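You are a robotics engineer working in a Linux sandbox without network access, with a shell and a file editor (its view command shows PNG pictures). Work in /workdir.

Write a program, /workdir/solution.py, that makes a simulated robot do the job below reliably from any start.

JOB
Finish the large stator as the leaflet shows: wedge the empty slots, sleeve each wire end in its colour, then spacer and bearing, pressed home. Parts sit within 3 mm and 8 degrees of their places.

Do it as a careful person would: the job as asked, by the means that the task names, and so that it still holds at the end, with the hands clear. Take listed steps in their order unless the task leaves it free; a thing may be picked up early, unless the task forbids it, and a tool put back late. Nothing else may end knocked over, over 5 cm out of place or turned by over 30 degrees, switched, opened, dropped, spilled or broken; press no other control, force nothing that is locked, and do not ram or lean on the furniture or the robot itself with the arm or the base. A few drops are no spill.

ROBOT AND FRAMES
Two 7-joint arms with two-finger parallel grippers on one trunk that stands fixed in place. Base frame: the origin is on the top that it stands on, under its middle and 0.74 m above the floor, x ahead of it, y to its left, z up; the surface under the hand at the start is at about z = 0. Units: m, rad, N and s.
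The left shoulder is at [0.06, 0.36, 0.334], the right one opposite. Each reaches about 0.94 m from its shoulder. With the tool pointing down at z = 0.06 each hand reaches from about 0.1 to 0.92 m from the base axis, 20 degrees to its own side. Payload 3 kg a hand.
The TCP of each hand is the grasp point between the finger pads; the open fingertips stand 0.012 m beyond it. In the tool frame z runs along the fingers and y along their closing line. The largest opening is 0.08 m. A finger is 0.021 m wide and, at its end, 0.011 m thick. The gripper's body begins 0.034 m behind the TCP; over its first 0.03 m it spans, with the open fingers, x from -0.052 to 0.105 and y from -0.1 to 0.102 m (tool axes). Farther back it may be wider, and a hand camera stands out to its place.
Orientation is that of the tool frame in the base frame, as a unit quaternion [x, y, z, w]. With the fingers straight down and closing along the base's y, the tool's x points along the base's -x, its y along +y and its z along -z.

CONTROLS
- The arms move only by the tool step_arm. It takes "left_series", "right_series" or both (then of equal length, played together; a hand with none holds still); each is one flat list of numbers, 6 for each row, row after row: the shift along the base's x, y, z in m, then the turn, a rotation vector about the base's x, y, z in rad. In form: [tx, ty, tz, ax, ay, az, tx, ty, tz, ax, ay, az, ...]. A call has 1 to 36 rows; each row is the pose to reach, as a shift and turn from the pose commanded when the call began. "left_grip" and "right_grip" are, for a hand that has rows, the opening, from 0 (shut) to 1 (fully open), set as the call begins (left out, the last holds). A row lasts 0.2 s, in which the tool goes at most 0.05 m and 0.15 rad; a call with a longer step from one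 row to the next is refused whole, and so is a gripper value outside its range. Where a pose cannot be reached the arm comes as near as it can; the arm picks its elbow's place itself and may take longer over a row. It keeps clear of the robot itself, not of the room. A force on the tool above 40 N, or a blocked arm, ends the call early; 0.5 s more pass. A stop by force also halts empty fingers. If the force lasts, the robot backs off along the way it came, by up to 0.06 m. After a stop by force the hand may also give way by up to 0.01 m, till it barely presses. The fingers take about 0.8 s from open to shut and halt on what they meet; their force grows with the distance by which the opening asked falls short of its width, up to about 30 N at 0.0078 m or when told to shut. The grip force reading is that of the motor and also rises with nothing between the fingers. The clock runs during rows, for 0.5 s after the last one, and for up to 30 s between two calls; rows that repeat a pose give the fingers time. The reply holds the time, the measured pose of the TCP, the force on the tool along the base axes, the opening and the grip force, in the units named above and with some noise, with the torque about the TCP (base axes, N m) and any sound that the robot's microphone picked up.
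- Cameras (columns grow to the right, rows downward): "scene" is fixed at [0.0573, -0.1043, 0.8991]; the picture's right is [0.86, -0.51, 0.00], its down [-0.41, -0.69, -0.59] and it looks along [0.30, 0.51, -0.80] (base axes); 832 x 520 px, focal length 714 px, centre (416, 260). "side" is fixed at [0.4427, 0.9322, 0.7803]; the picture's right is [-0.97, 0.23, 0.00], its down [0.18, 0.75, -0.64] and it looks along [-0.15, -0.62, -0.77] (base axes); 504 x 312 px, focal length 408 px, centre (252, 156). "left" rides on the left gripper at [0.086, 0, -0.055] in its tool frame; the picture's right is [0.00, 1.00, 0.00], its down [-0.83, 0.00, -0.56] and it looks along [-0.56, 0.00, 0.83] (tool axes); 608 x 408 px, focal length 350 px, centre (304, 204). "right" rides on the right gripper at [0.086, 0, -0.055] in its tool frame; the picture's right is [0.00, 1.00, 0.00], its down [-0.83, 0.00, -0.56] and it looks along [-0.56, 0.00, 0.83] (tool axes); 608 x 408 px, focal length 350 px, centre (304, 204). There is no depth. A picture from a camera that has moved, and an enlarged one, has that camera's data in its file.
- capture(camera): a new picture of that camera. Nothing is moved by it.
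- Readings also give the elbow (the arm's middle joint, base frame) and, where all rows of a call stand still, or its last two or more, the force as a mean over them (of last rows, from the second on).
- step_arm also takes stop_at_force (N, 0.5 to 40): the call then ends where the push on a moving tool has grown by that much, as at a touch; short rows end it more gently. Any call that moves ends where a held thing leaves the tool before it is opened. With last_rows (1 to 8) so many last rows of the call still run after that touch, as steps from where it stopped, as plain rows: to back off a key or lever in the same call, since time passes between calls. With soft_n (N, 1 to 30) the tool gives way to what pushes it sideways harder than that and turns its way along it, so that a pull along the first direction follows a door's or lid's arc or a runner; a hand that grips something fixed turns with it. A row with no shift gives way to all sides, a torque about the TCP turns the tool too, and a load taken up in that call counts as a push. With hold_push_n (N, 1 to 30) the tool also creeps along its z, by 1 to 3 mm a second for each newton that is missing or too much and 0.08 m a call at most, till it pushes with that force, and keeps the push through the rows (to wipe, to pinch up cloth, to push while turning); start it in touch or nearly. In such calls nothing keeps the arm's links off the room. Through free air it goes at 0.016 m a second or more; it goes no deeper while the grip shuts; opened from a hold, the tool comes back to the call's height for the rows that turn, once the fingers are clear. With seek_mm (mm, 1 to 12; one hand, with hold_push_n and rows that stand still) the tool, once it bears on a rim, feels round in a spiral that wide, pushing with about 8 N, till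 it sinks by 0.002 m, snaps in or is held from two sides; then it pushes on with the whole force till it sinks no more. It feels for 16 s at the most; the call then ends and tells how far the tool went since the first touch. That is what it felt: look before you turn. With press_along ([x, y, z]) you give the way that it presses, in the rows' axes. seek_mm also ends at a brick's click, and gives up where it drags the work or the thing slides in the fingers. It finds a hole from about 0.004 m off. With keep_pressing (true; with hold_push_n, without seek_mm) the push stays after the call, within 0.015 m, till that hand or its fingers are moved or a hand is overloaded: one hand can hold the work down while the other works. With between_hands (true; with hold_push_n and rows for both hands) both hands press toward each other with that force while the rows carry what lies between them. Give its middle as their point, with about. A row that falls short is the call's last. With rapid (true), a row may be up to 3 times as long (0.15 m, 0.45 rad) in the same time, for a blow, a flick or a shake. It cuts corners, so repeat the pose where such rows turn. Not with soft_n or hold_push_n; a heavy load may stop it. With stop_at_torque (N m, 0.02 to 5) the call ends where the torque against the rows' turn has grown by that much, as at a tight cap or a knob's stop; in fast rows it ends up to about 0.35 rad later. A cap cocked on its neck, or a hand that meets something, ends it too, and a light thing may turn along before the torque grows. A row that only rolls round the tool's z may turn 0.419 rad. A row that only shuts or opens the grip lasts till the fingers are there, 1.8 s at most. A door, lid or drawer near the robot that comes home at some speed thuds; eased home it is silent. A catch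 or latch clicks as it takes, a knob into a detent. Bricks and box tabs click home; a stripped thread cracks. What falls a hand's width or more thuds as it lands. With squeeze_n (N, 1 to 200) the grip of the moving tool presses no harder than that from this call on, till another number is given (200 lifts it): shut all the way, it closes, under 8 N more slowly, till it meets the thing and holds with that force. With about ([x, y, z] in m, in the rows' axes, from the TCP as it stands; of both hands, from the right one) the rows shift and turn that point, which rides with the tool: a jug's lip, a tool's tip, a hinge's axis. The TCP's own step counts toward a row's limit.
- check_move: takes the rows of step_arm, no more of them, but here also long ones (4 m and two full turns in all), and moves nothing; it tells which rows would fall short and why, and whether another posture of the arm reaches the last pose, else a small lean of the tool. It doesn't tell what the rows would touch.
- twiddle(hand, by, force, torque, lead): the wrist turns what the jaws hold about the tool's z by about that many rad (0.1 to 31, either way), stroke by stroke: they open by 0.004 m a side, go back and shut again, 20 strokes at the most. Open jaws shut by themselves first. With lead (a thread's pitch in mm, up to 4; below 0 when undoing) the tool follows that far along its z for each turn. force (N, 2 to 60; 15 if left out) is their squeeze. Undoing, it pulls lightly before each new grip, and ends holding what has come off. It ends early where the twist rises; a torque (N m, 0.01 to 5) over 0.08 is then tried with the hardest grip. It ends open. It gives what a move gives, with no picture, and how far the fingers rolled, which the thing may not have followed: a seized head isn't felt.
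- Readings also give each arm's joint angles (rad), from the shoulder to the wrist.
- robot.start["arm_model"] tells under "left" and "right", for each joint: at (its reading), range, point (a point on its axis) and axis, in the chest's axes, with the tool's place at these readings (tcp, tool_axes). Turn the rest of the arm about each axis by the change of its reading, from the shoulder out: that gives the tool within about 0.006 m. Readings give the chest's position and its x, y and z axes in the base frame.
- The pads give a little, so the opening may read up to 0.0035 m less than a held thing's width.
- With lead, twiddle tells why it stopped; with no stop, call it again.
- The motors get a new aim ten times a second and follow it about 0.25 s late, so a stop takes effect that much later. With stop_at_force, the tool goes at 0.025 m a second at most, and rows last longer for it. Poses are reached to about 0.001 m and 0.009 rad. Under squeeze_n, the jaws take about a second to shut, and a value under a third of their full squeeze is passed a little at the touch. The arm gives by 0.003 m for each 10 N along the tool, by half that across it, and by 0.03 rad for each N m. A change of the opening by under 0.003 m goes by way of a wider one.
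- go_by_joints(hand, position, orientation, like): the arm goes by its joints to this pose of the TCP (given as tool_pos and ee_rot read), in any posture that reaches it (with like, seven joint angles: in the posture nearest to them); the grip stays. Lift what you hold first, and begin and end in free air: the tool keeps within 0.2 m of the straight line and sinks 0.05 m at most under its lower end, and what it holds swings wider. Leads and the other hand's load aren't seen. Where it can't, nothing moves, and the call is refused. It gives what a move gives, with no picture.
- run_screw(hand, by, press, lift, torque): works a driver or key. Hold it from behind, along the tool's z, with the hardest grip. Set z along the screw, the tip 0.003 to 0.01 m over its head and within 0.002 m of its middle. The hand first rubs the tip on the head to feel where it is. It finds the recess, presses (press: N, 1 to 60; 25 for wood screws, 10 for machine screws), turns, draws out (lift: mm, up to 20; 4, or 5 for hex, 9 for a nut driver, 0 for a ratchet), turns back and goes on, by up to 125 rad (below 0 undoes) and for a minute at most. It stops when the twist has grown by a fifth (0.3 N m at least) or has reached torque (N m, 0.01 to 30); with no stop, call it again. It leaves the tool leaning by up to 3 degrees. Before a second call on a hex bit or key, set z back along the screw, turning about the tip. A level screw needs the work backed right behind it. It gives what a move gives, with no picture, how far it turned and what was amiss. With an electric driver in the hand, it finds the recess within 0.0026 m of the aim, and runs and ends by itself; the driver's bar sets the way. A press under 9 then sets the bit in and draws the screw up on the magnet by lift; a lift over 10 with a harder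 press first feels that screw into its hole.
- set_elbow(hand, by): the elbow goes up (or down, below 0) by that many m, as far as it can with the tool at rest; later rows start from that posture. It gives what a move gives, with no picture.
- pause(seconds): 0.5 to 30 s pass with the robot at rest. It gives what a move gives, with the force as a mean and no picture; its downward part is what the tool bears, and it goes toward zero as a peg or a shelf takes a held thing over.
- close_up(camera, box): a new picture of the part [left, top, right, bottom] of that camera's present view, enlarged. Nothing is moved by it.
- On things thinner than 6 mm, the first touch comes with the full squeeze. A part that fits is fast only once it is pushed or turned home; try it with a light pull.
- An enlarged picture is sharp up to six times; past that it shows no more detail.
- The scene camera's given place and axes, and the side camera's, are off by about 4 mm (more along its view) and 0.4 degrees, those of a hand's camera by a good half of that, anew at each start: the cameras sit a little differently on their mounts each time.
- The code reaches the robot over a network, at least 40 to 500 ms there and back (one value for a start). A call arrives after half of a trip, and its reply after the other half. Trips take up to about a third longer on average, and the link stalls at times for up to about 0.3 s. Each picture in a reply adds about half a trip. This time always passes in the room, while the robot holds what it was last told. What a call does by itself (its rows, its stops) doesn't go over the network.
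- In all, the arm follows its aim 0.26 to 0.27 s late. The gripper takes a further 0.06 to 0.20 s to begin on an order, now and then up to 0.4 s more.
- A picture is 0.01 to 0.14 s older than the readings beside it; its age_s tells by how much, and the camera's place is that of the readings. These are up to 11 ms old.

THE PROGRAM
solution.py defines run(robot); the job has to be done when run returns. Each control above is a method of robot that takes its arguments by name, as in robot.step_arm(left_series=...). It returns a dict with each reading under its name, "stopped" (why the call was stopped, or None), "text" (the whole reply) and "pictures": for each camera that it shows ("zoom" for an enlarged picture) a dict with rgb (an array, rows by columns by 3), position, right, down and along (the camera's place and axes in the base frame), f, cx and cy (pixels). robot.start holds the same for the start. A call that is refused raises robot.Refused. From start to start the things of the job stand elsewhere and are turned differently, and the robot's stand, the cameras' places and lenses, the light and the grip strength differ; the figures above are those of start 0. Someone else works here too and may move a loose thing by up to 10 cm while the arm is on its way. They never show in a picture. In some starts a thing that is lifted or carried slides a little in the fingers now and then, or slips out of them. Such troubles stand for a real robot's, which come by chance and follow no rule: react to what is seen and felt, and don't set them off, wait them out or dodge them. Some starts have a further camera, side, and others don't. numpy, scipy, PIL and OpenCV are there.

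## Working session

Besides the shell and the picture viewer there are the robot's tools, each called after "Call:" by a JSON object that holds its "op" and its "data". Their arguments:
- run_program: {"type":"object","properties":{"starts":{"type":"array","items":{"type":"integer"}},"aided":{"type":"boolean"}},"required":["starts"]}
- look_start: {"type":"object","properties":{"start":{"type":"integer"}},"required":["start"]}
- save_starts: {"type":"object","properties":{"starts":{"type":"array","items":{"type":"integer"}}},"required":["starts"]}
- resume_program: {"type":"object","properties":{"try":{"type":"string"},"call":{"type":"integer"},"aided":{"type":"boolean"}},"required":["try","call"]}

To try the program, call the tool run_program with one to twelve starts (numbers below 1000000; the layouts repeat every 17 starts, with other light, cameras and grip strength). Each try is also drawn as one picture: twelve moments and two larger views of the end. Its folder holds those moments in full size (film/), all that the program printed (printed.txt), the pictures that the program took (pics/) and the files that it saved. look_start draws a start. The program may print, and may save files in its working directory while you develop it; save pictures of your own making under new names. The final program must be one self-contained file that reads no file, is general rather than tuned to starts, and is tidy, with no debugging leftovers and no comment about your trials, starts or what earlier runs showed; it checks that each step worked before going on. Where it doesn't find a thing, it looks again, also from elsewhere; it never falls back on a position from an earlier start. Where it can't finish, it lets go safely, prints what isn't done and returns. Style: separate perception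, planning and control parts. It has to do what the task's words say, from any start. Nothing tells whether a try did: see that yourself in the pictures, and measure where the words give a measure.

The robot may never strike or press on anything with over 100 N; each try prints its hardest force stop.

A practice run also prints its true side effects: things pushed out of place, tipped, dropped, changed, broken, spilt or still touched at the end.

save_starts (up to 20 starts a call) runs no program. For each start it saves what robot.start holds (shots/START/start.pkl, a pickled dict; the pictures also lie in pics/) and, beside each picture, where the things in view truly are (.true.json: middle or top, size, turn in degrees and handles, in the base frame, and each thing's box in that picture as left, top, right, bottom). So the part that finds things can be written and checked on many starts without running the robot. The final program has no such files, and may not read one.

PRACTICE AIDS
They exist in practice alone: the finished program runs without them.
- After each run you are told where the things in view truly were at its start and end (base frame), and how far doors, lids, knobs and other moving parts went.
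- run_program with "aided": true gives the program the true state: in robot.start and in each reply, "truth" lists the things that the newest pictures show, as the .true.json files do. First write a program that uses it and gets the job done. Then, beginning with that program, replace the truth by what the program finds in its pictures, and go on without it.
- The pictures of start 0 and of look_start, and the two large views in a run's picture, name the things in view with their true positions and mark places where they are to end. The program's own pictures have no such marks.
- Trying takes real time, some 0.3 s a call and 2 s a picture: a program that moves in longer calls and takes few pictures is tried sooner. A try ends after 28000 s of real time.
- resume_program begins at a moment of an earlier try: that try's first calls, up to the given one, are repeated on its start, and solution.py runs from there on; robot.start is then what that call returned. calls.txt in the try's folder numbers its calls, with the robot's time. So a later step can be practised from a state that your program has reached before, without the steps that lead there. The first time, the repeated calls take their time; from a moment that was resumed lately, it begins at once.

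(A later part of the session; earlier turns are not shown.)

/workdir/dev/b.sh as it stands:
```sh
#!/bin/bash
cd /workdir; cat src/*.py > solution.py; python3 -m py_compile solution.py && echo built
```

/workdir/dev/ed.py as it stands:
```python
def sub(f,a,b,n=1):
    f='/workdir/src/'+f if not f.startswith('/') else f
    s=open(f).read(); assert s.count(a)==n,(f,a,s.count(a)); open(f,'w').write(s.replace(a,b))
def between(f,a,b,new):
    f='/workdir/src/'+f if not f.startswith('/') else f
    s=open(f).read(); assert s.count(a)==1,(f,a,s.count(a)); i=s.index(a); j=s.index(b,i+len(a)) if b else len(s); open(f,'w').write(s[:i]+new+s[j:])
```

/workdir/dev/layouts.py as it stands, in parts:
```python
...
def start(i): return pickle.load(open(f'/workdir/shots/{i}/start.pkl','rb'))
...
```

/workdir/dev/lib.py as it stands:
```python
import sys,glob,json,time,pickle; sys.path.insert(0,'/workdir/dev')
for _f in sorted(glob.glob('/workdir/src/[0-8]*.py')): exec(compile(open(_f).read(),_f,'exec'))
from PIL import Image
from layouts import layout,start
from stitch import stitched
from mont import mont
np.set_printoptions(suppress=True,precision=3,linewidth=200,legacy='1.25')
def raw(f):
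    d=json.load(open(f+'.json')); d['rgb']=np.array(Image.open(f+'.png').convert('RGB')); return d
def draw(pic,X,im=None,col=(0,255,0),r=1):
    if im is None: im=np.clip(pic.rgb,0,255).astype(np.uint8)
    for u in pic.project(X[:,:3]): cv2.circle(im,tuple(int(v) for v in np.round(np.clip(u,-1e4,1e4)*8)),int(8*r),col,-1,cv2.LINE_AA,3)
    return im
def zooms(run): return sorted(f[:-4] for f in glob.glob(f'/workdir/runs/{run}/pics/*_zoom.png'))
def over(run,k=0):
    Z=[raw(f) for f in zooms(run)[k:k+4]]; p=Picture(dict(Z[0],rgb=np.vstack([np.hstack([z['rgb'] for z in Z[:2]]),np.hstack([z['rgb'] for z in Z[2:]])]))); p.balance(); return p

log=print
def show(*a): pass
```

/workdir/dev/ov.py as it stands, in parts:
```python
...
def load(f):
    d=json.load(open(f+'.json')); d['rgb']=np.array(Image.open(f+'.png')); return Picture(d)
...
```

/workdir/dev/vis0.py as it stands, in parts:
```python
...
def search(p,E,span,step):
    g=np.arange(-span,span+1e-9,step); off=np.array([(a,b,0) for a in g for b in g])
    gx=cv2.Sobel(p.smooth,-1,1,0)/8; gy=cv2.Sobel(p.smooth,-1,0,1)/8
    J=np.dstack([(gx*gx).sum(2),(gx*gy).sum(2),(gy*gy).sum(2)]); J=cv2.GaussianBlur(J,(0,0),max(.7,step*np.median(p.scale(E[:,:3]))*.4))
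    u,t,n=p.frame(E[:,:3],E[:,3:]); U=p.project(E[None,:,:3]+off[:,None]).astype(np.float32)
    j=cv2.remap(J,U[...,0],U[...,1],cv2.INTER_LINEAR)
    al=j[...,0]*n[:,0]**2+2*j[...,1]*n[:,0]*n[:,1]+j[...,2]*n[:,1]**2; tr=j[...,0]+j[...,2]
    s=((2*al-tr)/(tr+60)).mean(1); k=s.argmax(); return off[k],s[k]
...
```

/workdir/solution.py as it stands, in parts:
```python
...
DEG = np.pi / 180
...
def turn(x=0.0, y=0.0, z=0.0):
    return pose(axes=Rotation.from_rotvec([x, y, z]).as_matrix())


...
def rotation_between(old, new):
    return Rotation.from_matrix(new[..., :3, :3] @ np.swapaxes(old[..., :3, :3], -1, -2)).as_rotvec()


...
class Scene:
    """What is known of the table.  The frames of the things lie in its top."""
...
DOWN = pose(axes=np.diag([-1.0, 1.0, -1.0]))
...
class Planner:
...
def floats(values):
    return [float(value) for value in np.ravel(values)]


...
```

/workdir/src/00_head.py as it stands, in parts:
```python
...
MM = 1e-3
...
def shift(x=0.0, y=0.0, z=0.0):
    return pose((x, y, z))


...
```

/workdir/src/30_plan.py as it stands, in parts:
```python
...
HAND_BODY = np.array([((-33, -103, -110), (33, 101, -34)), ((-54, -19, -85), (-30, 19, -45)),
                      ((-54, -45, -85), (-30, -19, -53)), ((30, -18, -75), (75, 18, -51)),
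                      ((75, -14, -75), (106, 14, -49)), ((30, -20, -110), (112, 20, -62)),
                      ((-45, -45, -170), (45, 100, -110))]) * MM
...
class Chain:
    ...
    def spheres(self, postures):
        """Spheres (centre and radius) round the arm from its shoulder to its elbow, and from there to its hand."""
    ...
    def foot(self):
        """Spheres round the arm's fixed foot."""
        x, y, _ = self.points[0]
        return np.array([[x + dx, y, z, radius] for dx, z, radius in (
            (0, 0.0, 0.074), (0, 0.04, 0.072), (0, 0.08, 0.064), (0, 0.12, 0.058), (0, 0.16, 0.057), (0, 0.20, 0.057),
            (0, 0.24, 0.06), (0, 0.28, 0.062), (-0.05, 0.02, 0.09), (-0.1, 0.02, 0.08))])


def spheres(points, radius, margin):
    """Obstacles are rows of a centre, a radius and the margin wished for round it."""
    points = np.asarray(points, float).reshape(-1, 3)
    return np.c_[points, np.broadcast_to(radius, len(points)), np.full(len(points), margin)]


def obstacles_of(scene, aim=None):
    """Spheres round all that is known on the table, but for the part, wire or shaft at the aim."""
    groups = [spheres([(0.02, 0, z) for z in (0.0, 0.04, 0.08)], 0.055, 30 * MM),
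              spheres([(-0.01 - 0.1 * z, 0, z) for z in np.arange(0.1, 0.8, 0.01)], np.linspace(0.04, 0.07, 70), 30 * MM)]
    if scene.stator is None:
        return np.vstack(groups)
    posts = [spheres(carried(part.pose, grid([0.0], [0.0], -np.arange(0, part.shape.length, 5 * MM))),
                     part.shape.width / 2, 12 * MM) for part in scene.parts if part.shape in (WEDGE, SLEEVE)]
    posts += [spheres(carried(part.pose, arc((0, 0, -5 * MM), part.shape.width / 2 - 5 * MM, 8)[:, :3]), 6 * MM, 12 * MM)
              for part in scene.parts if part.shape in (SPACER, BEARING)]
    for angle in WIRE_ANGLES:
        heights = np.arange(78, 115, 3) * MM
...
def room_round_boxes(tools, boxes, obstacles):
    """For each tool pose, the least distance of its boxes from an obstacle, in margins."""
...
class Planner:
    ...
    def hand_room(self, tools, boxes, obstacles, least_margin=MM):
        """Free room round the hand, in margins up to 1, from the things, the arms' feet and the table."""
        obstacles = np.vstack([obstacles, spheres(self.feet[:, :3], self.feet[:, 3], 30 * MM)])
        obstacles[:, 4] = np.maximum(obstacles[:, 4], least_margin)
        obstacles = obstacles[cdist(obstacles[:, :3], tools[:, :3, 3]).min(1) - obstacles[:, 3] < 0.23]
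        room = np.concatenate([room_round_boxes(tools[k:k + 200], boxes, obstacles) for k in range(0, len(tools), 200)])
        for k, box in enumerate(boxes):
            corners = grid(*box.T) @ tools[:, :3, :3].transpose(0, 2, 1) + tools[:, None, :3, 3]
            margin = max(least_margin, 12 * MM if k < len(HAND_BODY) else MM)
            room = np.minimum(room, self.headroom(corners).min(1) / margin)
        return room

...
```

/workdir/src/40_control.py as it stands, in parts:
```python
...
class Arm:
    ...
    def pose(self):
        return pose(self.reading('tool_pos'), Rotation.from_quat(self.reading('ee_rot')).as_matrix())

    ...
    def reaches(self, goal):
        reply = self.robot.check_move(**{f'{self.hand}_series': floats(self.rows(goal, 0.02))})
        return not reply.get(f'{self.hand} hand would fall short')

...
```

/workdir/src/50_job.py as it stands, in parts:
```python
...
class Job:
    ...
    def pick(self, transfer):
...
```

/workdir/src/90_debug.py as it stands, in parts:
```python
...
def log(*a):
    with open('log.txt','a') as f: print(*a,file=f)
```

Call:
{"op": "run_program", "data": {"starts": [5,0,3]}}

```text
start 5: the program crashed; ended at 220 s after 105 calls; force stops 0; side effects: none; picture: runs/020_start5/film.png
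truly, at the start (base frame, m): red sleeve middle [0.444, -0.014, 0.03], turned -105.0 degrees; yellow sleeve middle [0.423, -0.091, 0.03], turned -105.0 degrees; blue sleeve middle [0.454, 0.025, 0.03], turned -105.0 degrees; black sleeve middle [0.434, -0.053, 0.03], turned -105.0 degrees; slot wedge middle [0.379, 0.416, 0.02], turned -119.0 degrees; slot wedge middle [0.36, 0.381, 0.02], turned -119.0 degrees; slot wedge middle [0.341, 0.346, 0.02], turned -119.0 degrees; slot wedge middle [0.321, 0.311, 0.02], turned -119.0 degrees; brass spacer middle [0.471, 0.256, 0.006], turned 6.0 degrees; shielded bearing middle [0.277, 0.049, 0.005], turned 122.0 degrees; stator leaflet middle [0.618, 0.196, 0.133], turned -91.0 degrees; folded blue shorts middle [0.33, 0.683, 0.024], turned -89.0 degrees; folded grey shorts middle [0.324, 0.674, 0.008], turned -91.0 degrees; large stator middle [0.36, 0.17, 0.061], turned -90.0 degrees; sleeve rack middle [0.439, -0.033, 0.014], turned -105.0 degrees; wedge rack middle [0.35, 0.363, 0.008], turned -119.0 degrees
truly, at the end (base frame, m): red sleeve middle [0.444, -0.014, 0.03], turned -105.0 degrees; yellow sleeve middle [0.423, -0.091, 0.03], turned -105.0 degrees; blue sleeve middle [0.454, 0.025, 0.03], turned -105.0 degrees; black sleeve middle [0.434, -0.053, 0.03], turned -105.0 degrees; slot wedge middle [0.304, 0.17, 0.059], turned 178.0 degrees; slot wedge middle [0.416, 0.17, 0.059], turned 180.0 degrees; slot wedge middle [0.36, 0.226, 0.059], turned -90.0 degrees; slot wedge middle [0.36, 0.115, 0.059], turned 93.0 degrees; brass spacer middle [0.471, 0.256, 0.006], turned 6.0 degrees; shielded bearing middle [0.277, 0.049, 0.005], turned 122.0 degrees; large stator middle [0.36, 0.17, 0.061], turned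 -90.0 degrees; sleeve rack middle [0.439, -0.033, 0.014], turned -105.0 degrees; stator leaflet middle [0.618, 0.196, 0.133], turned -91.0 degrees; wedge rack middle [0.35, 0.362, 0.008], turned -119.0 degrees; large red bearing middle [0.265, -0.24, 0.006], turned -90.0 degrees; upper motor cover middle [0.415, -0.255, 0.021], turned -70.0 degrees
solution.py:1231: RuntimeWarning: invalid value encountered in arccos
  log(seat,transfer.pick.hand,round(transfer.cost,2),'tilt',round(np.arccos(-transfer.pick.low[2,2])/DEG),'t',self.arm.reply['time']) #DBG
Traceback (most recent call last):
  File "solution.py", line 1251, in run
    Job(robot).do()
    ~~~~~~~~~~~~~^^
  File "solution.py", line 1246, in do
    self.fit(seat)
    ~~~~~~~~^^^^^^
  File "solution.py", line 1231, in fit
    log(seat,transfer.pick.hand,round(transfer.cost,2),'tilt',round(np.arccos(-transfer.pick.low[2,2])/DEG),'t',self.arm.reply['time']) #DBG
                                                              ~~~~~^^^^^^^^^^^^^^^^^^^^^^^^^^^^^^^^^^^^^^^^
ValueError: cannot convert float NaN to integer

start 0: the program crashed; ended at 180 s after 105 calls; force stops 0; side effects: none; picture: runs/020_start0/film.png
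truly, at the start (base frame, m): red sleeve middle [0.407, 0.211, 0.03], turned -78.0 degrees; yellow sleeve middle [0.424, 0.133, 0.03], turned -78.0 degrees; blue sleeve middle [0.398, 0.25, 0.03], turned -78.0 degrees; black sleeve middle [0.415, 0.172, 0.03], turned -78.0 degrees; slot wedge middle [0.414, 0.618, 0.02], turned -110.0 degrees; slot wedge middle [0.4, 0.581, 0.02], turned -110.0 degrees; slot wedge middle [0.386, 0.543, 0.02], turned -110.0 degrees; slot wedge middle [0.373, 0.506, 0.02], turned -110.0 degrees; brass spacer middle [0.215, 0.593, 0.006], turned 100.0 degrees; shielded bearing middle [0.463, 0.315, 0.005], turned -26.0 degrees; large stator middle [0.36, 0.37, 0.061], turned -90.0 degrees; wedge rack middle [0.393, 0.562, 0.008], turned -110.0 degrees; upper motor cover middle [0.415, -0.055, 0.021], turned -70.0 degrees; cover screw middle [0.505, -0.235, 0.041], turned -90.0 degrees; stator leaflet middle [0.641, 0.367, 0.133], turned -89.0 degrees; ceiling fan motor leaflet middle [0.637, -0.28, 0.133], turned -90.0 degrees
truly, at the end (base frame, m): red sleeve middle [0.407, 0.211, 0.03], turned -78.0 degrees; yellow sleeve middle [0.424, 0.133, 0.03], turned -78.0 degrees; blue sleeve middle [0.398, 0.25, 0.03], turned -78.0 degrees; black sleeve middle [0.415, 0.172, 0.03], turned -78.0 degrees; slot wedge middle [0.36, 0.426, 0.059], turned -91.0 degrees; slot wedge middle [0.415, 0.37, 0.059], turned 180.0 degrees; slot wedge middle [0.305, 0.37, 0.059], turned 180.0 degrees; slot wedge middle [0.36, 0.315, 0.059], turned 90.0 degrees; brass spacer middle [0.215, 0.593, 0.006], turned 100.0 degrees; shielded bearing middle [0.463, 0.315, 0.005], turned -26.0 degrees; large stator middle [0.36, 0.37, 0.061], turned -90.0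 degrees; sleeve rack middle [0.411, 0.191, 0.014], turned -78.0 degrees; stator leaflet middle [0.641, 0.367, 0.133], turned -89.0 degrees; wedge rack middle [0.393, 0.562, 0.008], turned -110.0 degrees; yellow screwdriver middle [0.505, -0.332, 0.083], turned -90.0 degrees; large red bearing middle [0.265, -0.04, 0.006], turned -90.0 degrees
solution.py:1231: RuntimeWarning: invalid value encountered in arccos
  log(seat,transfer.pick.hand,round(transfer.cost,2),'tilt',round(np.arccos(-transfer.pick.low[2,2])/DEG),'t',self.arm.reply['time']) #DBG
Traceback (most recent call last):
  File "solution.py", line 1251, in run
    Job(robot).do()
    ~~~~~~~~~~~~~^^
  File "solution.py", line 1246, in do
    self.fit(seat)
    ~~~~~~~~^^^^^^
  File "solution.py", line 1231, in fit
    log(seat,transfer.pick.hand,round(transfer.cost,2),'tilt',round(np.arccos(-transfer.pick.low[2,2])/DEG),'t',self.arm.reply['time']) #DBG
                                                              ~~~~~^^^^^^^^^^^^^^^^^^^^^^^^^^^^^^^^^^^^^^^^
ValueError: cannot convert float NaN to integer

start 3: the program ran to its end; ended at 105 s after 39 calls; force stops 0; side effects: none; picture: runs/020_start3/film.png
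truly, at the start (base frame, m): red sleeve middle [0.155, 0.009, 0.03], turned -55.0 degrees; yellow sleeve middle [0.2, -0.056, 0.03], turned -55.0 degrees; blue sleeve middle [0.132, 0.042, 0.03], turned -55.0 degrees; black sleeve middle [0.178, -0.024, 0.03], turned -55.0 degrees; slot wedge middle [0.187, 0.283, 0.02], turned -86.0 degrees; slot wedge middle [0.19, 0.243, 0.02], turned -86.0 degrees; slot wedge middle [0.193, 0.203, 0.02], turned -86.0 degrees; slot wedge middle [0.196, 0.163, 0.02], turned -86.0 degrees; brass spacer middle [0.396, 0.227, 0.006], turned -20.0 degrees; shielded bearing middle [0.344, -0.072, 0.005], turned -5.0 degrees; stator leaflet middle [0.579, 0.084, 0.133], turned -88.0 degrees; large stator middle [0.31, 0.12, 0.061], turned -90.0 degrees; folded blue shorts middle [0.28, 0.633, 0.024], turned -89.0 degrees; folded grey shorts middle [0.274, 0.624, 0.008], turned -91.0 degrees
truly, at the end (base frame, m): red sleeve middle [0.155, 0.009, 0.03], turned -55.0 degrees; yellow sleeve middle [0.2, -0.056, 0.03], turned -55.0 degrees; blue sleeve middle [0.132, 0.042, 0.03], turned -55.0 degrees; black sleeve middle [0.178, -0.024, 0.03], turned -55.0 degrees; slot wedge middle [0.187, 0.283, 0.02], turned -86.0 degrees; slot wedge middle [0.19, 0.243, 0.02], turned -86.0 degrees; slot wedge middle [0.193, 0.203, 0.02], turned -86.0 degrees; slot wedge middle [0.196, 0.163, 0.02], turned -86.0 degrees; brass spacer middle [0.396, 0.227, 0.006], turned -20.0 degrees; shielded bearing middle [0.344, -0.072, 0.005], turned -5.0 degrees; wedge rack middle [0.191, 0.223, 0.008], turned -86.0 degrees; large stator middle [0.31, 0.12, 0.061], turned -90.0 degrees; sleeve rack middle [0.166, -0.007, 0.014], turned -55.0 degrees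; stator leaflet middle [0.579, 0.084, 0.133], turned -88.0 degrees; folded grey shorts middle [0.274, 0.624, 0.008], turned -91.0 degrees; folded blue shorts middle [0.28, 0.633, 0.024], turned -89.0 degrees
Not done: out of reach
```

```bash
cd /workdir; python3 - <<'E'
exec(open('/workdir/dev/ed.py').read())
sub('50_job.py',"np.arccos(-transfer.pick.low[2,2])","np.arcsin(transfer.pick.low[2,0])")
sub('40_control.py',"        return not reply.get(","        if reply.get(f'{self.hand} hand would fall short'): log('  short',self.pose[:3,3],goal[:3,3],self.posture,reply['text']) #DBG\n        return not reply.get(")
E
dev/b.sh; for s in 0 3; do echo == $s; cat runs/020_start$s/log.txt; done; tail -4 runs/020_start3/calls.txt
```

```text
built
== 0
stator score 0.71
calibrate [ 0.94  0.63  0.   -0.    0.   -1.71  2.04  0.14  5.29 -2.01 -1.32 -0.9 ] [0.81, 0.79, 0.74, 0.78]
wedge at 180 degrees left 3.68 tilt 18 t 35.8
  part white 0.89 1.0 [-0.59  1.03 -0.  ] [-0.06  0.02 -0.01]
  pick err [-0.45 -0.51  0.78] None
  width 0.0101 [0.  0.2 0. ]
  stator 0.56 [0.11 0.13 0.02] [-0.    0.    0.03]
  held white (0.85, array([-0.22, -0.04, -0.06]), array([ 0.1, -0.3, -0. ])) (0.91, array([-3.04, -0.14,  4.67]), array([ 0.1, -4.2,  0. ]))
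  hover err [1.35 0.03 0.46]
  entry err [0.05 0.13 0.66] None [-0.1  0.9  0. ]
  down err [0.25 0.13 1.06] None [-1.4  0.   0.1]
wedge at 0 degrees left 0.36 tilt 0 t 77.5
  part white 0.79 1.0 [-0.59  1.27 -0.  ] [-0.05  0.04 -0.02]
  pick err [ 1.2  -0.52  0.9 ] None
  width 0.0104 [-0.8  0.5 -0.3]
  stator 0.71 [-0.11  0.34 -0.03] [-0.    0.    0.05]
  held white (0.57, array([-0.  ,  0.05,  0.04]), array([ 0. , -0.1, -0. ])) (0.67, array([-0.98, -0.06,  2.81]), array([ 0. , -3.7, -0. ]))
  hover err [0.97 0.07 0.87]
  entry err [ 0.47 -0.23  0.27] None [-0.1  0.5  0.1]
  down err [ 0.57 -0.43  0.17] None [0.2 0.3 0.7]
wedge at 90 degrees left 1.33 tilt 6 t 109.4
  part white 0.96 1.0 [0.38 1.42 0.  ] [-0.02 -0.31 -0.52]
  pick err [ 0.69 -0.13 -0.01] None
  width 0.0016 [-0.2 -0.9  0. ]
  stator 0.62 [-0.18 -0.17 -0.07] [-0.   -0.   -0.11]
  held white (0.33, array([-0.05,  0.14, -0.01]), array([-0.1, -0.2, -0.1])) (0.3, array([-1.43,  0.01,  9.97]), array([  0.3, -16.5,   0. ]))
  hover err [-0.74  0.9  -0.02]
  entry err [-1.14 -0.1   0.58] None [ 0.6  0.1 -0.4]
  down err [-0.54  0.7  -0.12] None [-0.4  0.  -0.6]
wedge at 270 degrees left 2.2 tilt 18 t 143.4
  part white 0.86 1.0 [ 0.06  1.41 -0.  ] [-0.07  0.04 -0.23]
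  pick err [ 0.24  1.98 -0.92] None
  width 0.01 [-0.1  0.1 -0.6]
  stator 0.83 [ 0.45 -0.08  0.14] [-0.    0.    0.03]
  held white (0.67, array([ 0.2 , -0.15,  0.1 ]), array([ 0.1, -0.3, -0. ])) (0.73, array([ 0.74, -0.13,  2.82]), array([ 0.2, -5.8, -0. ]))
  hover err [-0.45 -0.47 -0.79]
  entry err [ 0.65  0.03 -0.39] None [-0.6 -0.2 -0.3]
  down err [0.65 0.13 0.31] None [ 0.5  0.3 -0.1]
== 3
stator score 0.73
calibrate [-0.18  0.85 -0.   -0.    0.   -0.25 -0.77 -0.25  2.95  1.72  2.19 -1.61] [0.79, 0.67, 0.76, 0.76]
wedge at 180 degrees right 4.0 tilt 6 t 46.1
calibrate [ 0.79 -0.75  0.   -0.   -0.   -1.15 -0.96 -1.77 -4.72  0.37 -1.79  0.83] [0.79, 0.75, 0.76, 0.78]
36 98.6 s close_up
37 101.8 s step_arm
38 103.9 s go_by_joints
39 104.4 s check_move
```

View /workdir/runs/020_start3/film.png

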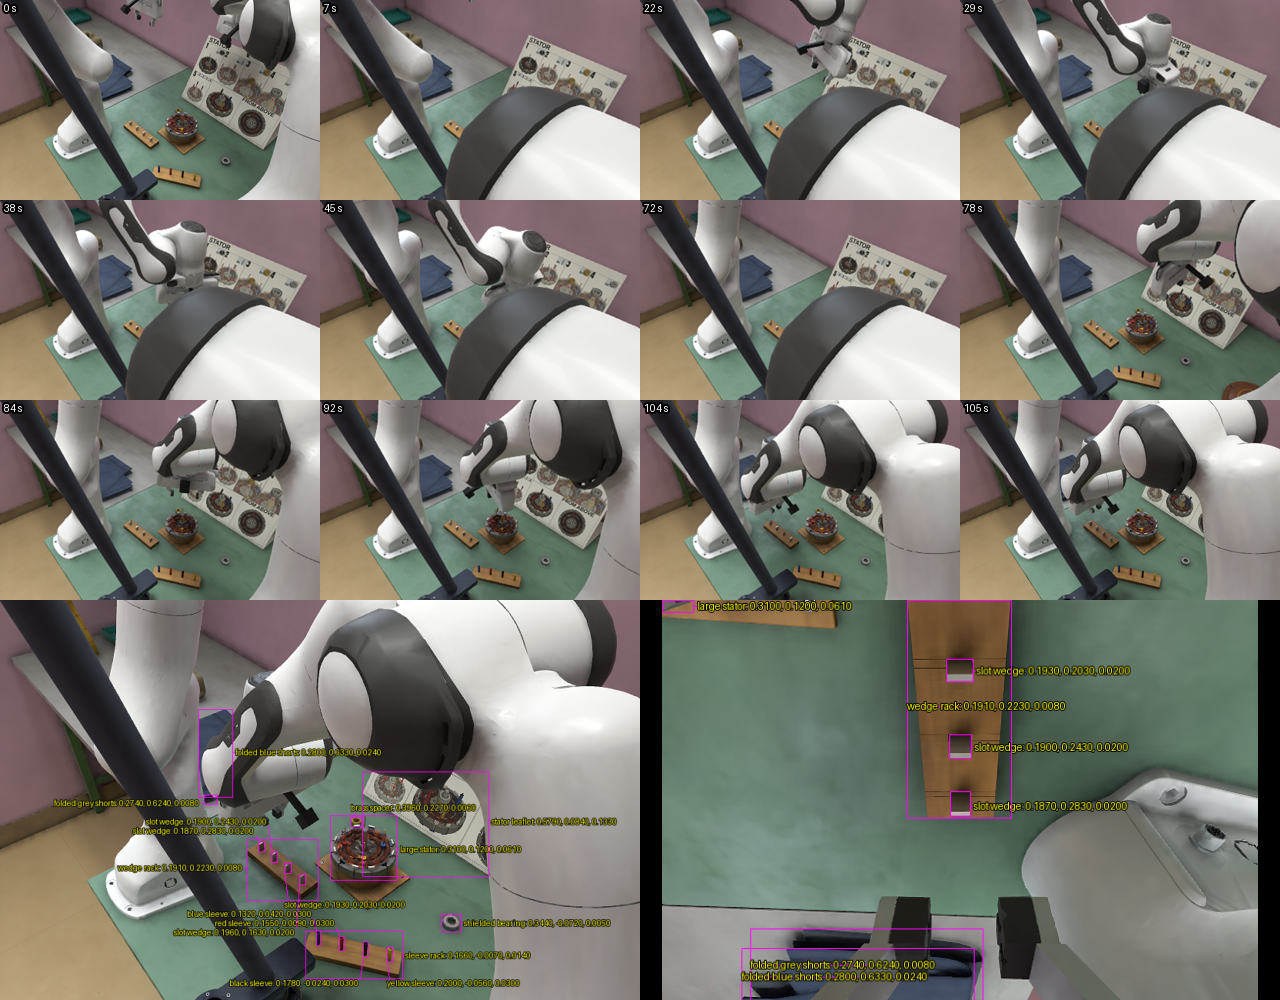

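```bash
cd /workdir; cat src/[0-4]*.py src/90*.py > solution.py; cat >> solution.py <<'E'
import re,json
def run(robot):
    pl=Planner(robot.start,Scene())
    r=robot.pause(seconds=.5)
    P=pose(r['right_tool_pos'],Rotation.from_quat(r['right_ee_rot']).as_matrix())
    log(P,r['right_joint angles'],r['left_joint angles'])
    log(robot.check_move(right_series=[0,0,.037-P[2,3],0,0,0])['text'])
    out=[]
    for cx,cy,phis in((.06,.36,(-75,-50,-25)),(.02,0,(-30,20))):
     for phi in phis:
      for z in (.02,.09,.18):
        for yaw in (0,45,90,135,180,-135,-90,-45):
            d=np.array([np.cos(phi*DEG),np.sin(phi*DEG),0]); c=np.array([cx,cy,z]); R=turn(z=yaw*DEG)@DOWN
            tw=rotation_between(P,R); a=c+.27*d-P[:3,3]; b=c+.07*d-P[:3,3]
            m=np.array([.3,.15,.18])-P[:3,3]
            t=robot.check_move(right_series=floats(np.r_[m,0,0,0,m,tw,a,tw,b,tw]))['text']
            out.append((cx,cy,phi,z,yaw,t))
    json.dump(out,open('probe.json','w'))
E
```

```text
(no output)
```

Call:
{"op": "resume_program", "data": {"try": "runs/020_start3", "call": 38}}

```text
start 3: the program ran to its end; ended at 164 s after 122 calls; force stops 0; side effects: none; picture: runs/021_start3/film.png
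truly, at the start (base frame, m): red sleeve middle [0.155, 0.009, 0.03], turned -55.0 degrees; yellow sleeve middle [0.2, -0.056, 0.03], turned -55.0 degrees; blue sleeve middle [0.132, 0.042, 0.03], turned -55.0 degrees; black sleeve middle [0.178, -0.024, 0.03], turned -55.0 degrees; slot wedge middle [0.187, 0.283, 0.02], turned -86.0 degrees; slot wedge middle [0.19, 0.243, 0.02], turned -86.0 degrees; slot wedge middle [0.193, 0.203, 0.02], turned -86.0 degrees; slot wedge middle [0.196, 0.163, 0.02], turned -86.0 degrees; brass spacer middle [0.396, 0.227, 0.006], turned -20.0 degrees; shielded bearing middle [0.344, -0.072, 0.005], turned -5.0 degrees; stator leaflet middle [0.579, 0.084, 0.133], turned -88.0 degrees; large stator middle [0.31, 0.12, 0.061], turned -90.0 degrees; folded blue shorts middle [0.28, 0.633, 0.024], turned -89.0 degrees; folded grey shorts middle [0.274, 0.624, 0.008], turned -91.0 degrees
truly, at the end (base frame, m): red sleeve middle [0.155, 0.009, 0.03], turned -55.0 degrees; yellow sleeve middle [0.2, -0.056, 0.03], turned -55.0 degrees; blue sleeve middle [0.132, 0.042, 0.03], turned -55.0 degrees; black sleeve middle [0.178, -0.024, 0.03], turned -55.0 degrees; slot wedge middle [0.187, 0.283, 0.02], turned -86.0 degrees; slot wedge middle [0.19, 0.243, 0.02], turned -86.0 degrees; slot wedge middle [0.193, 0.203, 0.02], turned -86.0 degrees; slot wedge middle [0.196, 0.163, 0.02], turned -86.0 degrees; brass spacer middle [0.396, 0.227, 0.006], turned -20.0 degrees; shielded bearing middle [0.344, -0.072, 0.005], turned -5.0 degrees; wedge rack middle [0.191, 0.223, 0.008], turned -86.0 degrees; large stator middle [0.31, 0.12, 0.061], turned -90.0 degrees; sleeve rack middle [0.166, -0.007, 0.014], turned -55.0 degrees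; stator leaflet middle [0.579, 0.084, 0.133], turned -88.0 degrees; folded grey shorts middle [0.274, 0.624, 0.008], turned -91.0 degrees; folded blue shorts middle [0.28, 0.633, 0.024], turned -89.0 degrees
```

```bash
cd /workdir; cat runs/021_start3/log.txt; cat > dev/t_probe.py <<'E'
exec(open('/workdir/dev/t_plan.py').read().split("if __name__")[0])
import re
pl=Planner(start(3),Scene()); ch=pl.chains['right']
feet=np.c_[pl.feet,np.ones(len(pl.feet))]; pole=obstacles_of(Scene()); pole[:,4]=1; idle=np.c_[pl.idle_arm['right'],np.ones(22)]
for cx,cy,phi,z,yaw,t in json.load(open('runs/021_start3/probe.json')):
    m=re.search(r'\(row (\d): ([^;]*); short by ([\d.]+) m and ([\d.]+)',t)
    if not m: print(cx,phi,z,yaw,t[:80]); continue
    if m[1]!='4': continue
    r=.07+float(m[3]); T=(shift(cx+r*np.cos(phi*DEG),cy+r*np.sin(phi*DEG),z)@turn(z=yaw*DEG)@DOWN)[None]
    ob=np.vstack([feet,idle]) if cy else pole
    D=[room_round_boxes(T,b[None],ob)[0] for b in HAND_BODY]
    print(cx,phi,z,yaw,m[2][-12:],'r',round(r,3),m[4],'d',round(min(D)*1e3),'box',np.argmin(D))
E
python3 dev/t_probe.py
```

```text
[[ 0.069 -0.998 -0.005  0.189]
 [-0.992 -0.069  0.106  0.243]
 [-0.106 -0.002 -0.994  0.134]
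 [ 0.     0.     0.     1.   ]] [1.358, 0.438, -0.002, 2.047, 0.056, 0.553, -0.328] [0.787, 0.276, -2.101, 1.948, 0.229, 1.307, -0.822]
right hand would fall short: row 1 (row 1: the arm would meet the robot's body; short by 0.078 m and 0.0 rad; no clear posture reaches the last pose from here; it does with the tool turned by [0.175, 0.192, 0.017] rad about the base axes)
0.06 -75 0.02 0 robot's body r 0.213 0.0 d 36 box 0
0.06 -75 0.02 45 robot's body r 0.202 0.0 d 29 box 0
0.06 -75 0.02 90 robot's body r 0.165 0.0 d 39 box 1
0.06 -75 0.02 135 robot's body r 0.175 0.0 d 39 box 2
0.06 -75 0.02 180 robot's body r 0.21 0.0 d 31 box 0
0.06 -75 0.02 -135 robot's body r 0.204 0.0 d 29 box 0
0.06 -75 0.02 -90 robot's body r 0.213 0.0 d 36 box 5
0.06 -75 0.02 -45 robot's body r 0.194 0.0 d 28 box 5
0.06 -75 0.09 0 robot's body r 0.209 0.0 d 42 box 6
0.06 -75 0.09 45 robot's body r 0.201 0.0 d 32 box 6
0.06 -75 0.09 90 robot's body r 0.16 0.0 d 35 box 6
0.06 -75 0.09 135 robot's body r 0.17 0.0 d 44 box 2
0.06 -75 0.09 180 robot's body r 0.21 0.0 d 44 box 0
0.06 -75 0.09 -135 robot's body r 0.204 0.0 d 43 box 0
0.06 -75 0.09 -90 robot's body r 0.205 0.0 d 35 box 5
0.06 -75 0.18 0 he other arm r 0.164 0.0 d -17 box 6
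0.06 -75 0.18 45 he other arm r 0.173 0.0 d -8 box 6
0.06 -75 0.18 90 he other arm r 0.152 0.0 d -6 box 6
0.06 -75 0.18 135 he other arm r 0.145 0.0 d 16 box 2
0.06 -75 0.18 180 he other arm r 0.164 0.0 d -6 box 0
0.06 -75 0.18 -135 he other arm r 0.178 0.0 d 9 box 0
0.06 -75 0.18 -90 he other arm r 0.156 0.0 d -18 box 5
0.06 -50 0.02 0 robot's body r 0.199 0.0 d 37 box 0
0.06 -50 0.02 45 robot's body r 0.214 0.0 d 41 box 0
0.06 -50 0.02 90 robot's body r 0.191 0.0 d 44 box 0
0.06 -50 0.02 135 robot's body r 0.161 0.0 d 37 box 1
0.06 -50 0.02 180 robot's body r 0.198 0.0 d 35 box 0
0.06 -50 0.02 -135 robot's body r 0.214 0.0 d 39 box 0
0.06 -50 0.02 -90 robot's body r 0.188 0.0 d 41 box 0
0.06 -50 0.02 -45 robot's body r 0.214 0.0 d 37 box 5
0.06 -50 0.09 0 robot's body r 0.194 0.0 d 33 box 6
0.06 -50 0.09 45 robot's body r 0.211 0.0 d 50 box 6
0.06 -50 0.09 90 robot's body r 0.188 0.0 d 41 box 6
0.06 -50 0.09 135 robot's body r 0.157 0.0 d 45 box 1
0.06 -50 0.09 180 robot's body r 0.194 0.0 d 44 box 0
0.06 -50 0.09 -135 robot's body r 0.206 0.0 d 44 box 0
0.06 -50 0.09 -90 robot's body r 0.181 0.0 d 43 box 5
0.06 -50 0.09 -45 robot's body r 0.208 0.0 d 38 box 5
0.06 -50 0.18 0 he other arm r 0.156 0.0 d -11 box 6
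0.06 -50 0.18 45 he other arm r 0.163 0.0 d -1 box 6
0.06 -50 0.18 90 he other arm r 0.144 0.0 d -13 box 6
0.06 -50 0.18 135 he other arm r 0.143 0.0 d 28 box 1
0.06 -50 0.18 180 he other arm r 0.156 0.0 d 7 box 0
0.06 -50 0.18 -135 he other arm r 0.165 0.0 d -1 box 0
0.06 -50 0.18 -90 he other arm r 0.143 0.0 d 3 box 5
0.06 -50 0.18 -45 he other arm r 0.159 0.0 d -16 box 5
0.06 -25 0.02 0 robot's body r 0.204 0.0 d 34 box 5
0.06 -25 0.02 45 robot's body r 0.208 0.0 d 31 box 0
0.06 -25 0.02 90 robot's body r 0.21 0.0 d 34 box 0
0.06 -25 0.02 135 robot's body r 0.17 0.0 d 43 box 1
0.06 -25 0.02 180 robot's body r 0.171 0.0 d 38 box 2
0.06 -25 0.02 -135 robot's body r 0.21 0.0 d 31 box 0
0.06 -25 0.02 -90 robot's body r 0.207 0.0 d 29 box 0
0.06 -25 0.02 -45 robot's body r 0.206 0.0 d 32 box 5
0.06 -25 0.09 0 he other arm r 0.198 0.0 d 36 box 5
0.06 -25 0.09 45 robot's body r 0.208 0.0 d 39 box 6
0.06 -25 0.09 90 robot's body r 0.208 0.0 d 38 box 6
0.06 -25 0.09 135 he other arm r 0.174 0.0 d 58 box 6
0.06 -25 0.09 180 he other arm r 0.169 0.0 d 46 box 2
0.06 -25 0.09 -135 robot's body r 0.209 0.0 d 43 box 0
0.06 -25 0.09 -90 robot's body r 0.208 0.0 d 44 box 0
0.06 -25 0.09 -45 he other arm r 0.207 0.0 d 40 box 5
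0.06 -25 0.18 0 he other arm r 0.167 0.0 d -6 box 6
0.06 -25 0.18 45 he other arm r 0.188 0.0 d 10 box 6
0.06 -25 0.18 90 he other arm r 0.17 0.0 d -6 box 6
0.06 -25 0.18 135 he other arm r 0.138 0.0 d 18 box 6
0.06 -25 0.18 180 he other arm r 0.174 0.0 d 24 box 0
0.06 -25 0.18 -135 he other arm r 0.184 0.0 d 14 box 0
0.06 -25 0.18 -90 he other arm r 0.168 0.0 d 0 box 0
0.06 -25 0.18 -45 he other arm r 0.188 0.0 d 13 box 5
0.02 -30 0.02 0 robot's body r 0.094 0.0 d -28 box 5
0.02 -30 0.02 45 robot's body r 0.128 0.0 d -32 box 0
0.02 -30 0.02 90 robot's body r 0.116 0.0 d -30 box 0
0.02 -30 0.02 135 robot's body r 0.076 0.0 d -36 box 1
0.02 -30 0.02 180 robot's body r 0.073 0.0 d -46 box 2
0.02 -30 0.02 -135 robot's body r 0.12 0.0 d -42 box 0
0.02 -30 0.02 -90 robot's body r 0.119 0.0 d -28 box 0
0.02 -30 0.02 -45 robot's body r 0.116 0.0 d -45 box 5
0.02 -30 0.09 0 every row is in reach
0.02 -30 0.09 45 robot's body r 0.102 0.0 d -11 box 0
0.02 -30 0.09 90 robot's body r 0.094 0.0 d -14 box 0
0.02 -30 0.09 135 every row is in reach
0.02 -30 0.09 180 every row is in reach
0.02 -30 0.09 -135 robot's body r 0.099 0.0 d -11 box 0
0.02 -30 0.09 -90 robot's body r 0.1 0.0 d -10 box 0
0.02 -30 0.09 -45 every row is in reach
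0.02 -30 0.18 0 every row is in reach
0.02 -30 0.18 45 robot's body r 0.073 0.0 d -28 box 6
0.02 -30 0.18 90 robot's body r 0.082 0.0 d -22 box 0
0.02 -30 0.18 135 every row is in reach
0.02 -30 0.18 180 every row is in reach
0.02 -30 0.18 -135 every row is in reach
0.02 -30 0.18 -90 robot's body r 0.084 0.0 d -22 box 0
0.02 -30 0.18 -45 every row is in reach
0.02 20 0.02 0 robot's body r 0.119 0.0 d -34 box 5
0.02 20 0.02 45 robot's body r 0.079 0.0 d -41 box 5
0.02 20 0.02 90 robot's body r 0.12 0.0 d -41 box 0
0.02 20 0.02 135 robot's body r 0.12 0.0 d -36 box 0
0.02 20 0.02 180 every row is in reach
0.02 20 0.02 -135 robot's body r 0.076 0.0 d -40 box 2
0.02 20 0.02 -90 robot's body r 0.119 0.0 d -43 box 0
0.02 20 0.02 -45 robot's body r 0.145 0.0 d -15 box 0
0.02 20 0.09 0 robot's body r 0.092 0.0 d -20 box 5
0.02 20 0.09 45 every row is in reach
0.02 20 0.09 90 robot's body r 0.108 0.0 d -11 box 0
0.02 20 0.09 135 robot's body r 0.084 0.0 d -16 box 6
0.02 20 0.09 180 every row is in reach
0.02 20 0.09 -135 every row is in reach
0.02 20 0.09 -90 robot's body r 0.101 0.0 d -11 box 0
0.02 20 0.09 -45 robot's body r 0.147 0.0 d 6 box 0
0.02 20 0.18 0 robot's body r 0.076 0.0 d -31 box 5
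0.02 20 0.18 45 every row is in reach
0.02 20 0.18 90 robot's body r 0.081 0.0 d -18 box 0
0.02 20 0.18 135 every row is in reach
0.02 20 0.18 180 every row is in reach
0.02 20 0.18 -135 every row is in reach
0.02 20 0.18 -90 robot's body r 0.078 0.0 d -23 box 0
0.02 20 0.18 -45 robot's body r 0.123 0.0 d 26 box 0
```

```bash
cd /workdir; python3 - <<'E'
exec(open('/workdir/dev/ed.py').read())
between('30_plan.py','''        """Spheres round the arm's fixed foot."""''',"def spheres(points",'''        """Spheres round the arm's foot and column, with the distance that the robot keeps from them."""
        x, y, _ = self.points[0]
        return np.array([[x + dx, y, z, radius] for dx, z, radius in (
            (0, 0.0, 0.108), (0, 0.04, 0.108), (0, 0.08, 0.104), (0, 0.12, 0.098), (0, 0.16, 0.07), (0, 0.20, 0.07),
            (0, 0.24, 0.07), (0, 0.28, 0.07), (-0.05, 0.02, 0.12), (-0.1, 0.02, 0.11))])


''')
sub('30_plan.py',"spheres(self.feet[:, :3], self.feet[:, 3], 30 * MM)","spheres(self.feet[:, :3], self.feet[:, 3], 15 * MM)")
sub('30_plan.py',"[spheres([(0.02, 0, z) for z in (0.0, 0.04, 0.08)], 0.055, 30 * MM),","[spheres([(0.0, 0, z) for z in (0.0, 0.04, 0.08)], 0.055, 15 * MM),")
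sub('30_plan.py',"np.linspace(0.04, 0.07, 70), 30 * MM)","np.linspace(0.04, 0.07, 70), 15 * MM)")
E
dev/b.sh; (OMP_NUM_THREADS=1 python3 dev/t_plan.py 1 3 4 6 7 8 > /tmp/p1.txt &  OMP_NUM_THREADS=1 python3 dev/t_plan.py 10 11 12 13 15 16 > /tmp/p2.txt; wait); cat /tmp/p1.txt /tmp/p2.txt
```

```text
built
1  whi:L-12 3.2 11 whi:L-23 2.1 11 whi:L-30 2.8 11 whi:L-40 4.2 11 bla:L-0 0.5 11 red:L-6 1.4 11 yel:L-12 1.5 11 blu:L-0 0.7 11 bra:L-12 1.9 11 ste:L-40 4.2 11 68s
3  park3 whi:R-6 4.3 11s whi:R-0t 0.3 11 whi:R30 3.0 11 white:NONE bla:R-0 0.5 11 red:R12 1.7 11 yel:R-0 0.8 11 blu:R-12 1.7 11 bra:R-0 0.6 11 ste:R-0 0.1 11 42s
4  whi:L-18 4.0 11 whi:L-18 1.9 11 whi:L-30 2.8 11 whi:L-18t 2.1 11 bla:L-40 4.0 11 park1 red:R12 6.3 11 yel:R-0 0.5 22 blu:R6 3.4 12s park1 bra:L-12 4.1 11 ste:L-6 1.4 11 71s
6  whi:L-12 2.9 11 whi:L-30 2.6 11 park3 whi:R-0 2.9 11 whi:R-0 0.1 11 bla:R-0 0.8 11 red:R-0 0.1 11 yel:R-6 1.5 11 blu:R-0 0.1 11 bra:R-6 0.5 11 ste:R-0 0.1 11 48s
7  park3 whi:R-0 3.4 21 whi:R6 1.1 12 whi:R18 2.0 12 whi:R23 3.4 22 bla:R12 1.0 11 red:R18 1.1 11 yel:R-0 0.2 11 blu:R18 1.5 11 brass:NONE ste:R-0 0.4 11 49s
8  park3 whi:R-0 3.3 11 whi:R6 1.6 21 whi:R-18 1.9 12 whi:R30 3.5 11s bla:R-0 0.3 11 red:R-0 0.1 11 yel:R-0 0.2 11 blu:R-0 0.1 11 bra:R-0 0.1 11 ste:R-0 0.3 11 32s
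10  whi:L12 1.5 11 whi:L6 1.3 11 whi:L-12 2.4 11 whi:L-23 2.4 11 bla:L-0 0.2 11 red:L-0 1.2 11 yel:L-0 0.4 11 blu:L-0 0.1 11 park3 bra:R18 4.0 11 ste:R-0 0.1 11 51s
11  park3 whi:R-0 3.2 11 whi:R-0 0.6 12 whi:R-0 0.7 11 whi:R6 1.6 22s bla:R-12 1.6 11 red:R-6 1.3 11 yel:R18 1.9 11 blu:R-0 0.9 11 bra:R-0 0.1 11 ste:R-0 0.1 11 38s
12  whi:L-12 2.6 11 whi:L-12 1.6 11 whi:L-23 2.3 11 whi:L-40 3.6 11 bla:L-12 1.9 11 red:L-18 2.2 11 yel:L-12 1.8 11 blu:L-23 2.4 11 brass:NONE steel:NONE 63s
13  whi:L-12 2.8 11 whi:L-30 2.4 11 park3 whi:R-0 2.9 11 whi:R-0 0.5 11 bla:R-0 0.1 11 red:R-0 0.1 11 yel:R-0 0.7 11 blu:R-0 0.0 11 bra:R-0 1.0 11 ste:R23 1.9 11 47s
15  park3 whi:R6 3.7 11 whi:R6 1.4 21 whi:R-0 1.7 11 whi:R-0t 0.6 12 yel:R-0 0.6 11 blu:R-0 0.1 11 brass:NONE ste:R-0 0.2 11 30s
16  park3 whi:R-0t 4.5 11 whi:R12 3.4 11 whi:R6t 2.2 11 whi:R12t 1.9 22 bla:R-0 0.7 11 red:R-0 0.3 11 yel:R-0 0.8 11 blu:R-0 0.1 11 bra:R-6 0.8 11 ste:R12 1.1 11 26s
```

Call:
{"op": "run_program", "data": {"starts": [5,0,3]}}

```text
start 5: the program ran to its end; ended at 70 s after 31 calls; force stops 0; side effects: none; picture: runs/022_start5/film.png
truly, at the start (base frame, m): red sleeve middle [0.444, -0.014, 0.03], turned -105.0 degrees; yellow sleeve middle [0.423, -0.091, 0.03], turned -105.0 degrees; blue sleeve middle [0.454, 0.025, 0.03], turned -105.0 degrees; black sleeve middle [0.434, -0.053, 0.03], turned -105.0 degrees; slot wedge middle [0.379, 0.416, 0.02], turned -119.0 degrees; slot wedge middle [0.36, 0.381, 0.02], turned -119.0 degrees; slot wedge middle [0.341, 0.346, 0.02], turned -119.0 degrees; slot wedge middle [0.321, 0.311, 0.02], turned -119.0 degrees; brass spacer middle [0.471, 0.256, 0.006], turned 6.0 degrees; shielded bearing middle [0.277, 0.049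, 0.005], turned 122.0 degrees; stator leaflet middle [0.618, 0.196, 0.133], turned -91.0 degrees; folded blue shorts middle [0.33, 0.683, 0.024], turned -89.0 degrees; folded grey shorts middle [0.324, 0.674, 0.008], turned -91.0 degrees; large stator middle [0.36, 0.17, 0.061], turned -90.0 degrees; sleeve rack middle [0.439, -0.033, 0.014], turned -105.0 degrees; wedge rack middle [0.35, 0.363, 0.008], turned -119.0 degrees
truly, at the end (base frame, m): red sleeve middle [0.444, -0.014, 0.03], turned -105.0 degrees; yellow sleeve middle [0.423, -0.091, 0.03], turned -105.0 degrees; blue sleeve middle [0.454, 0.025, 0.03], turned -105.0 degrees; black sleeve middle [0.434, -0.053, 0.03], turned -105.0 degrees; slot wedge middle [0.38, 0.416, 0.02], turned -119.0 degrees; slot wedge middle [0.359, 0.38, 0.02], turned -119.0 degrees; slot wedge middle [0.34, 0.345, 0.02], turned -119.0 degrees; slot wedge middle [0.321, 0.31, 0.02], turned -119.0 degrees; brass spacer middle [0.471, 0.256, 0.006], turned 6.0 degrees; shielded bearing middle [0.277, 0.049, 0.005], turned 122.0 degrees; wedge rack middle [0.35, 0.362, 0.008], turned -119.0 degrees; large stator middle [0.36, 0.17, 0.061], turned -90.0 degrees; folded blue shorts middle [0.33, 0.683, 0.024], turned -89.0 degrees; folded grey shorts middle [0.324, 0.674, 0.008], turned -91.0 degrees; stator leaflet middle [0.618, 0.196, 0.133], turned -91.0 degrees; yellow screwdriver middle [0.505, -0.532, 0.083], turned -90.0 degrees
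Not done: stopped in row 6 (left hand): the held thing left the tool; the commanded pose is now the measured one

start 0: the program ran to its end; ended at 427 s after 247 calls; force stops 0; side effects: none; picture: runs/022_start0/film.png
truly, at the start (base frame, m): red sleeve middle [0.407, 0.211, 0.03], turned -78.0 degrees; yellow sleeve middle [0.424, 0.133, 0.03], turned -78.0 degrees; blue sleeve middle [0.398, 0.25, 0.03], turned -78.0 degrees; black sleeve middle [0.415, 0.172, 0.03], turned -78.0 degrees; slot wedge middle [0.414, 0.618, 0.02], turned -110.0 degrees; slot wedge middle [0.4, 0.581, 0.02], turned -110.0 degrees; slot wedge middle [0.386, 0.543, 0.02], turned -110.0 degrees; slot wedge middle [0.373, 0.506, 0.02], turned -110.0 degrees; brass spacer middle [0.215, 0.593, 0.006], turned 100.0 degrees; shielded bearing middle [0.463, 0.315, 0.005], turned -26.0 degrees; large stator middle [0.36, 0.37, 0.061], turned -90.0 degrees; wedge rack middle [0.393, 0.562, 0.008], turned -110.0 degrees; upper motor cover middle [0.415, -0.055, 0.021], turned -70.0 degrees; cover screw middle [0.505, -0.235, 0.041], turned -90.0 degrees; stator leaflet middle [0.641, 0.367, 0.133], turned -89.0 degrees; ceiling fan motor leaflet middle [0.637, -0.28, 0.133], turned -90.0 degrees
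truly, at the end (base frame, m): red sleeve middle [0.335, 0.395, 0.094], turned 37.0 degrees; yellow sleeve middle [0.334, 0.344, 0.094], turned -37.0 degrees; blue sleeve middle [0.385, 0.345, 0.094], turned -64.0 degrees; black sleeve middle [0.386, 0.396, 0.094], turned -75.0 degrees; slot wedge middle [0.36, 0.426, 0.059], turned -90.0 degrees; slot wedge middle [0.416, 0.37, 0.059], turned 180.0 degrees; slot wedge middle [0.304, 0.37, 0.059], turned -179.0 degrees; slot wedge middle [0.36, 0.314, 0.059], turned 91.0 degrees; brass spacer middle [0.36, 0.37, 0.083], turned 39.0 degrees; shielded bearing middle [0.36, 0.37, 0.094], turned -27.0 degrees; large stator middle [0.36, 0.37, 0.061], turned -90.0 degrees; sleeve rack middle [0.412, 0.192, 0.014], turned -77.0 degrees; wedge rack middle [0.393, 0.562, 0.008], turned -110.0 degrees; stator leaflet middle [0.641, 0.367, 0.133], turned -89.0 degrees; yellow screwdriver middle [0.505, -0.332, 0.083], turned -90.0 degrees; cover screw middle [0.505, -0.295, 0.041], turned -90.0 degrees

start 3: the program ran to its end; ended at 249 s after 109 calls; force stops 0; side effects: none; picture: runs/022_start3/film.png
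truly, at the start (base frame, m): red sleeve middle [0.155, 0.009, 0.03], turned -55.0 degrees; yellow sleeve middle [0.2, -0.056, 0.03], turned -55.0 degrees; blue sleeve middle [0.132, 0.042, 0.03], turned -55.0 degrees; black sleeve middle [0.178, -0.024, 0.03], turned -55.0 degrees; slot wedge middle [0.187, 0.283, 0.02], turned -86.0 degrees; slot wedge middle [0.19, 0.243, 0.02], turned -86.0 degrees; slot wedge middle [0.193, 0.203, 0.02], turned -86.0 degrees; slot wedge middle [0.196, 0.163, 0.02], turned -86.0 degrees; brass spacer middle [0.396, 0.227, 0.006], turned -20.0 degrees; shielded bearing middle [0.344, -0.072, 0.005], turned -5.0 degrees; stator leaflet middle [0.579, 0.084, 0.133], turned -88.0 degrees; large stator middle [0.31, 0.12, 0.061], turned -90.0 degrees; folded blue shorts middle [0.28, 0.633, 0.024], turned -89.0 degrees; folded grey shorts middle [0.274, 0.624, 0.008], turned -91.0 degrees
truly, at the end (base frame, m): red sleeve middle [0.155, 0.009, 0.03], turned -55.0 degrees; yellow sleeve middle [0.2, -0.056, 0.03], turned -55.0 degrees; blue sleeve middle [0.132, 0.042, 0.03], turned -55.0 degrees; black sleeve middle [0.178, -0.024, 0.03], turned -55.0 degrees; slot wedge middle [0.187, 0.283, 0.02], turned -86.0 degrees; slot wedge middle [0.31, 0.175, 0.059], turned 93.0 degrees; slot wedge middle [0.254, 0.12, 0.059], turned -1.0 degrees; slot wedge middle [0.366, 0.12, 0.059], turned 0.0 degrees; brass spacer middle [0.396, 0.227, 0.006], turned -20.0 degrees; shielded bearing middle [0.344, -0.072, 0.005], turned -5.0 degrees; large stator middle [0.31, 0.12, 0.061], turned -90.0 degrees; wedge rack middle [0.191, 0.223, 0.008], turned -86.0 degrees; sleeve rack middle [0.166, -0.007, 0.014], turned -55.0 degrees; stator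 leaflet middle [0.579, 0.084, 0.133], turned -88.0 degrees
Not done: no plan
```

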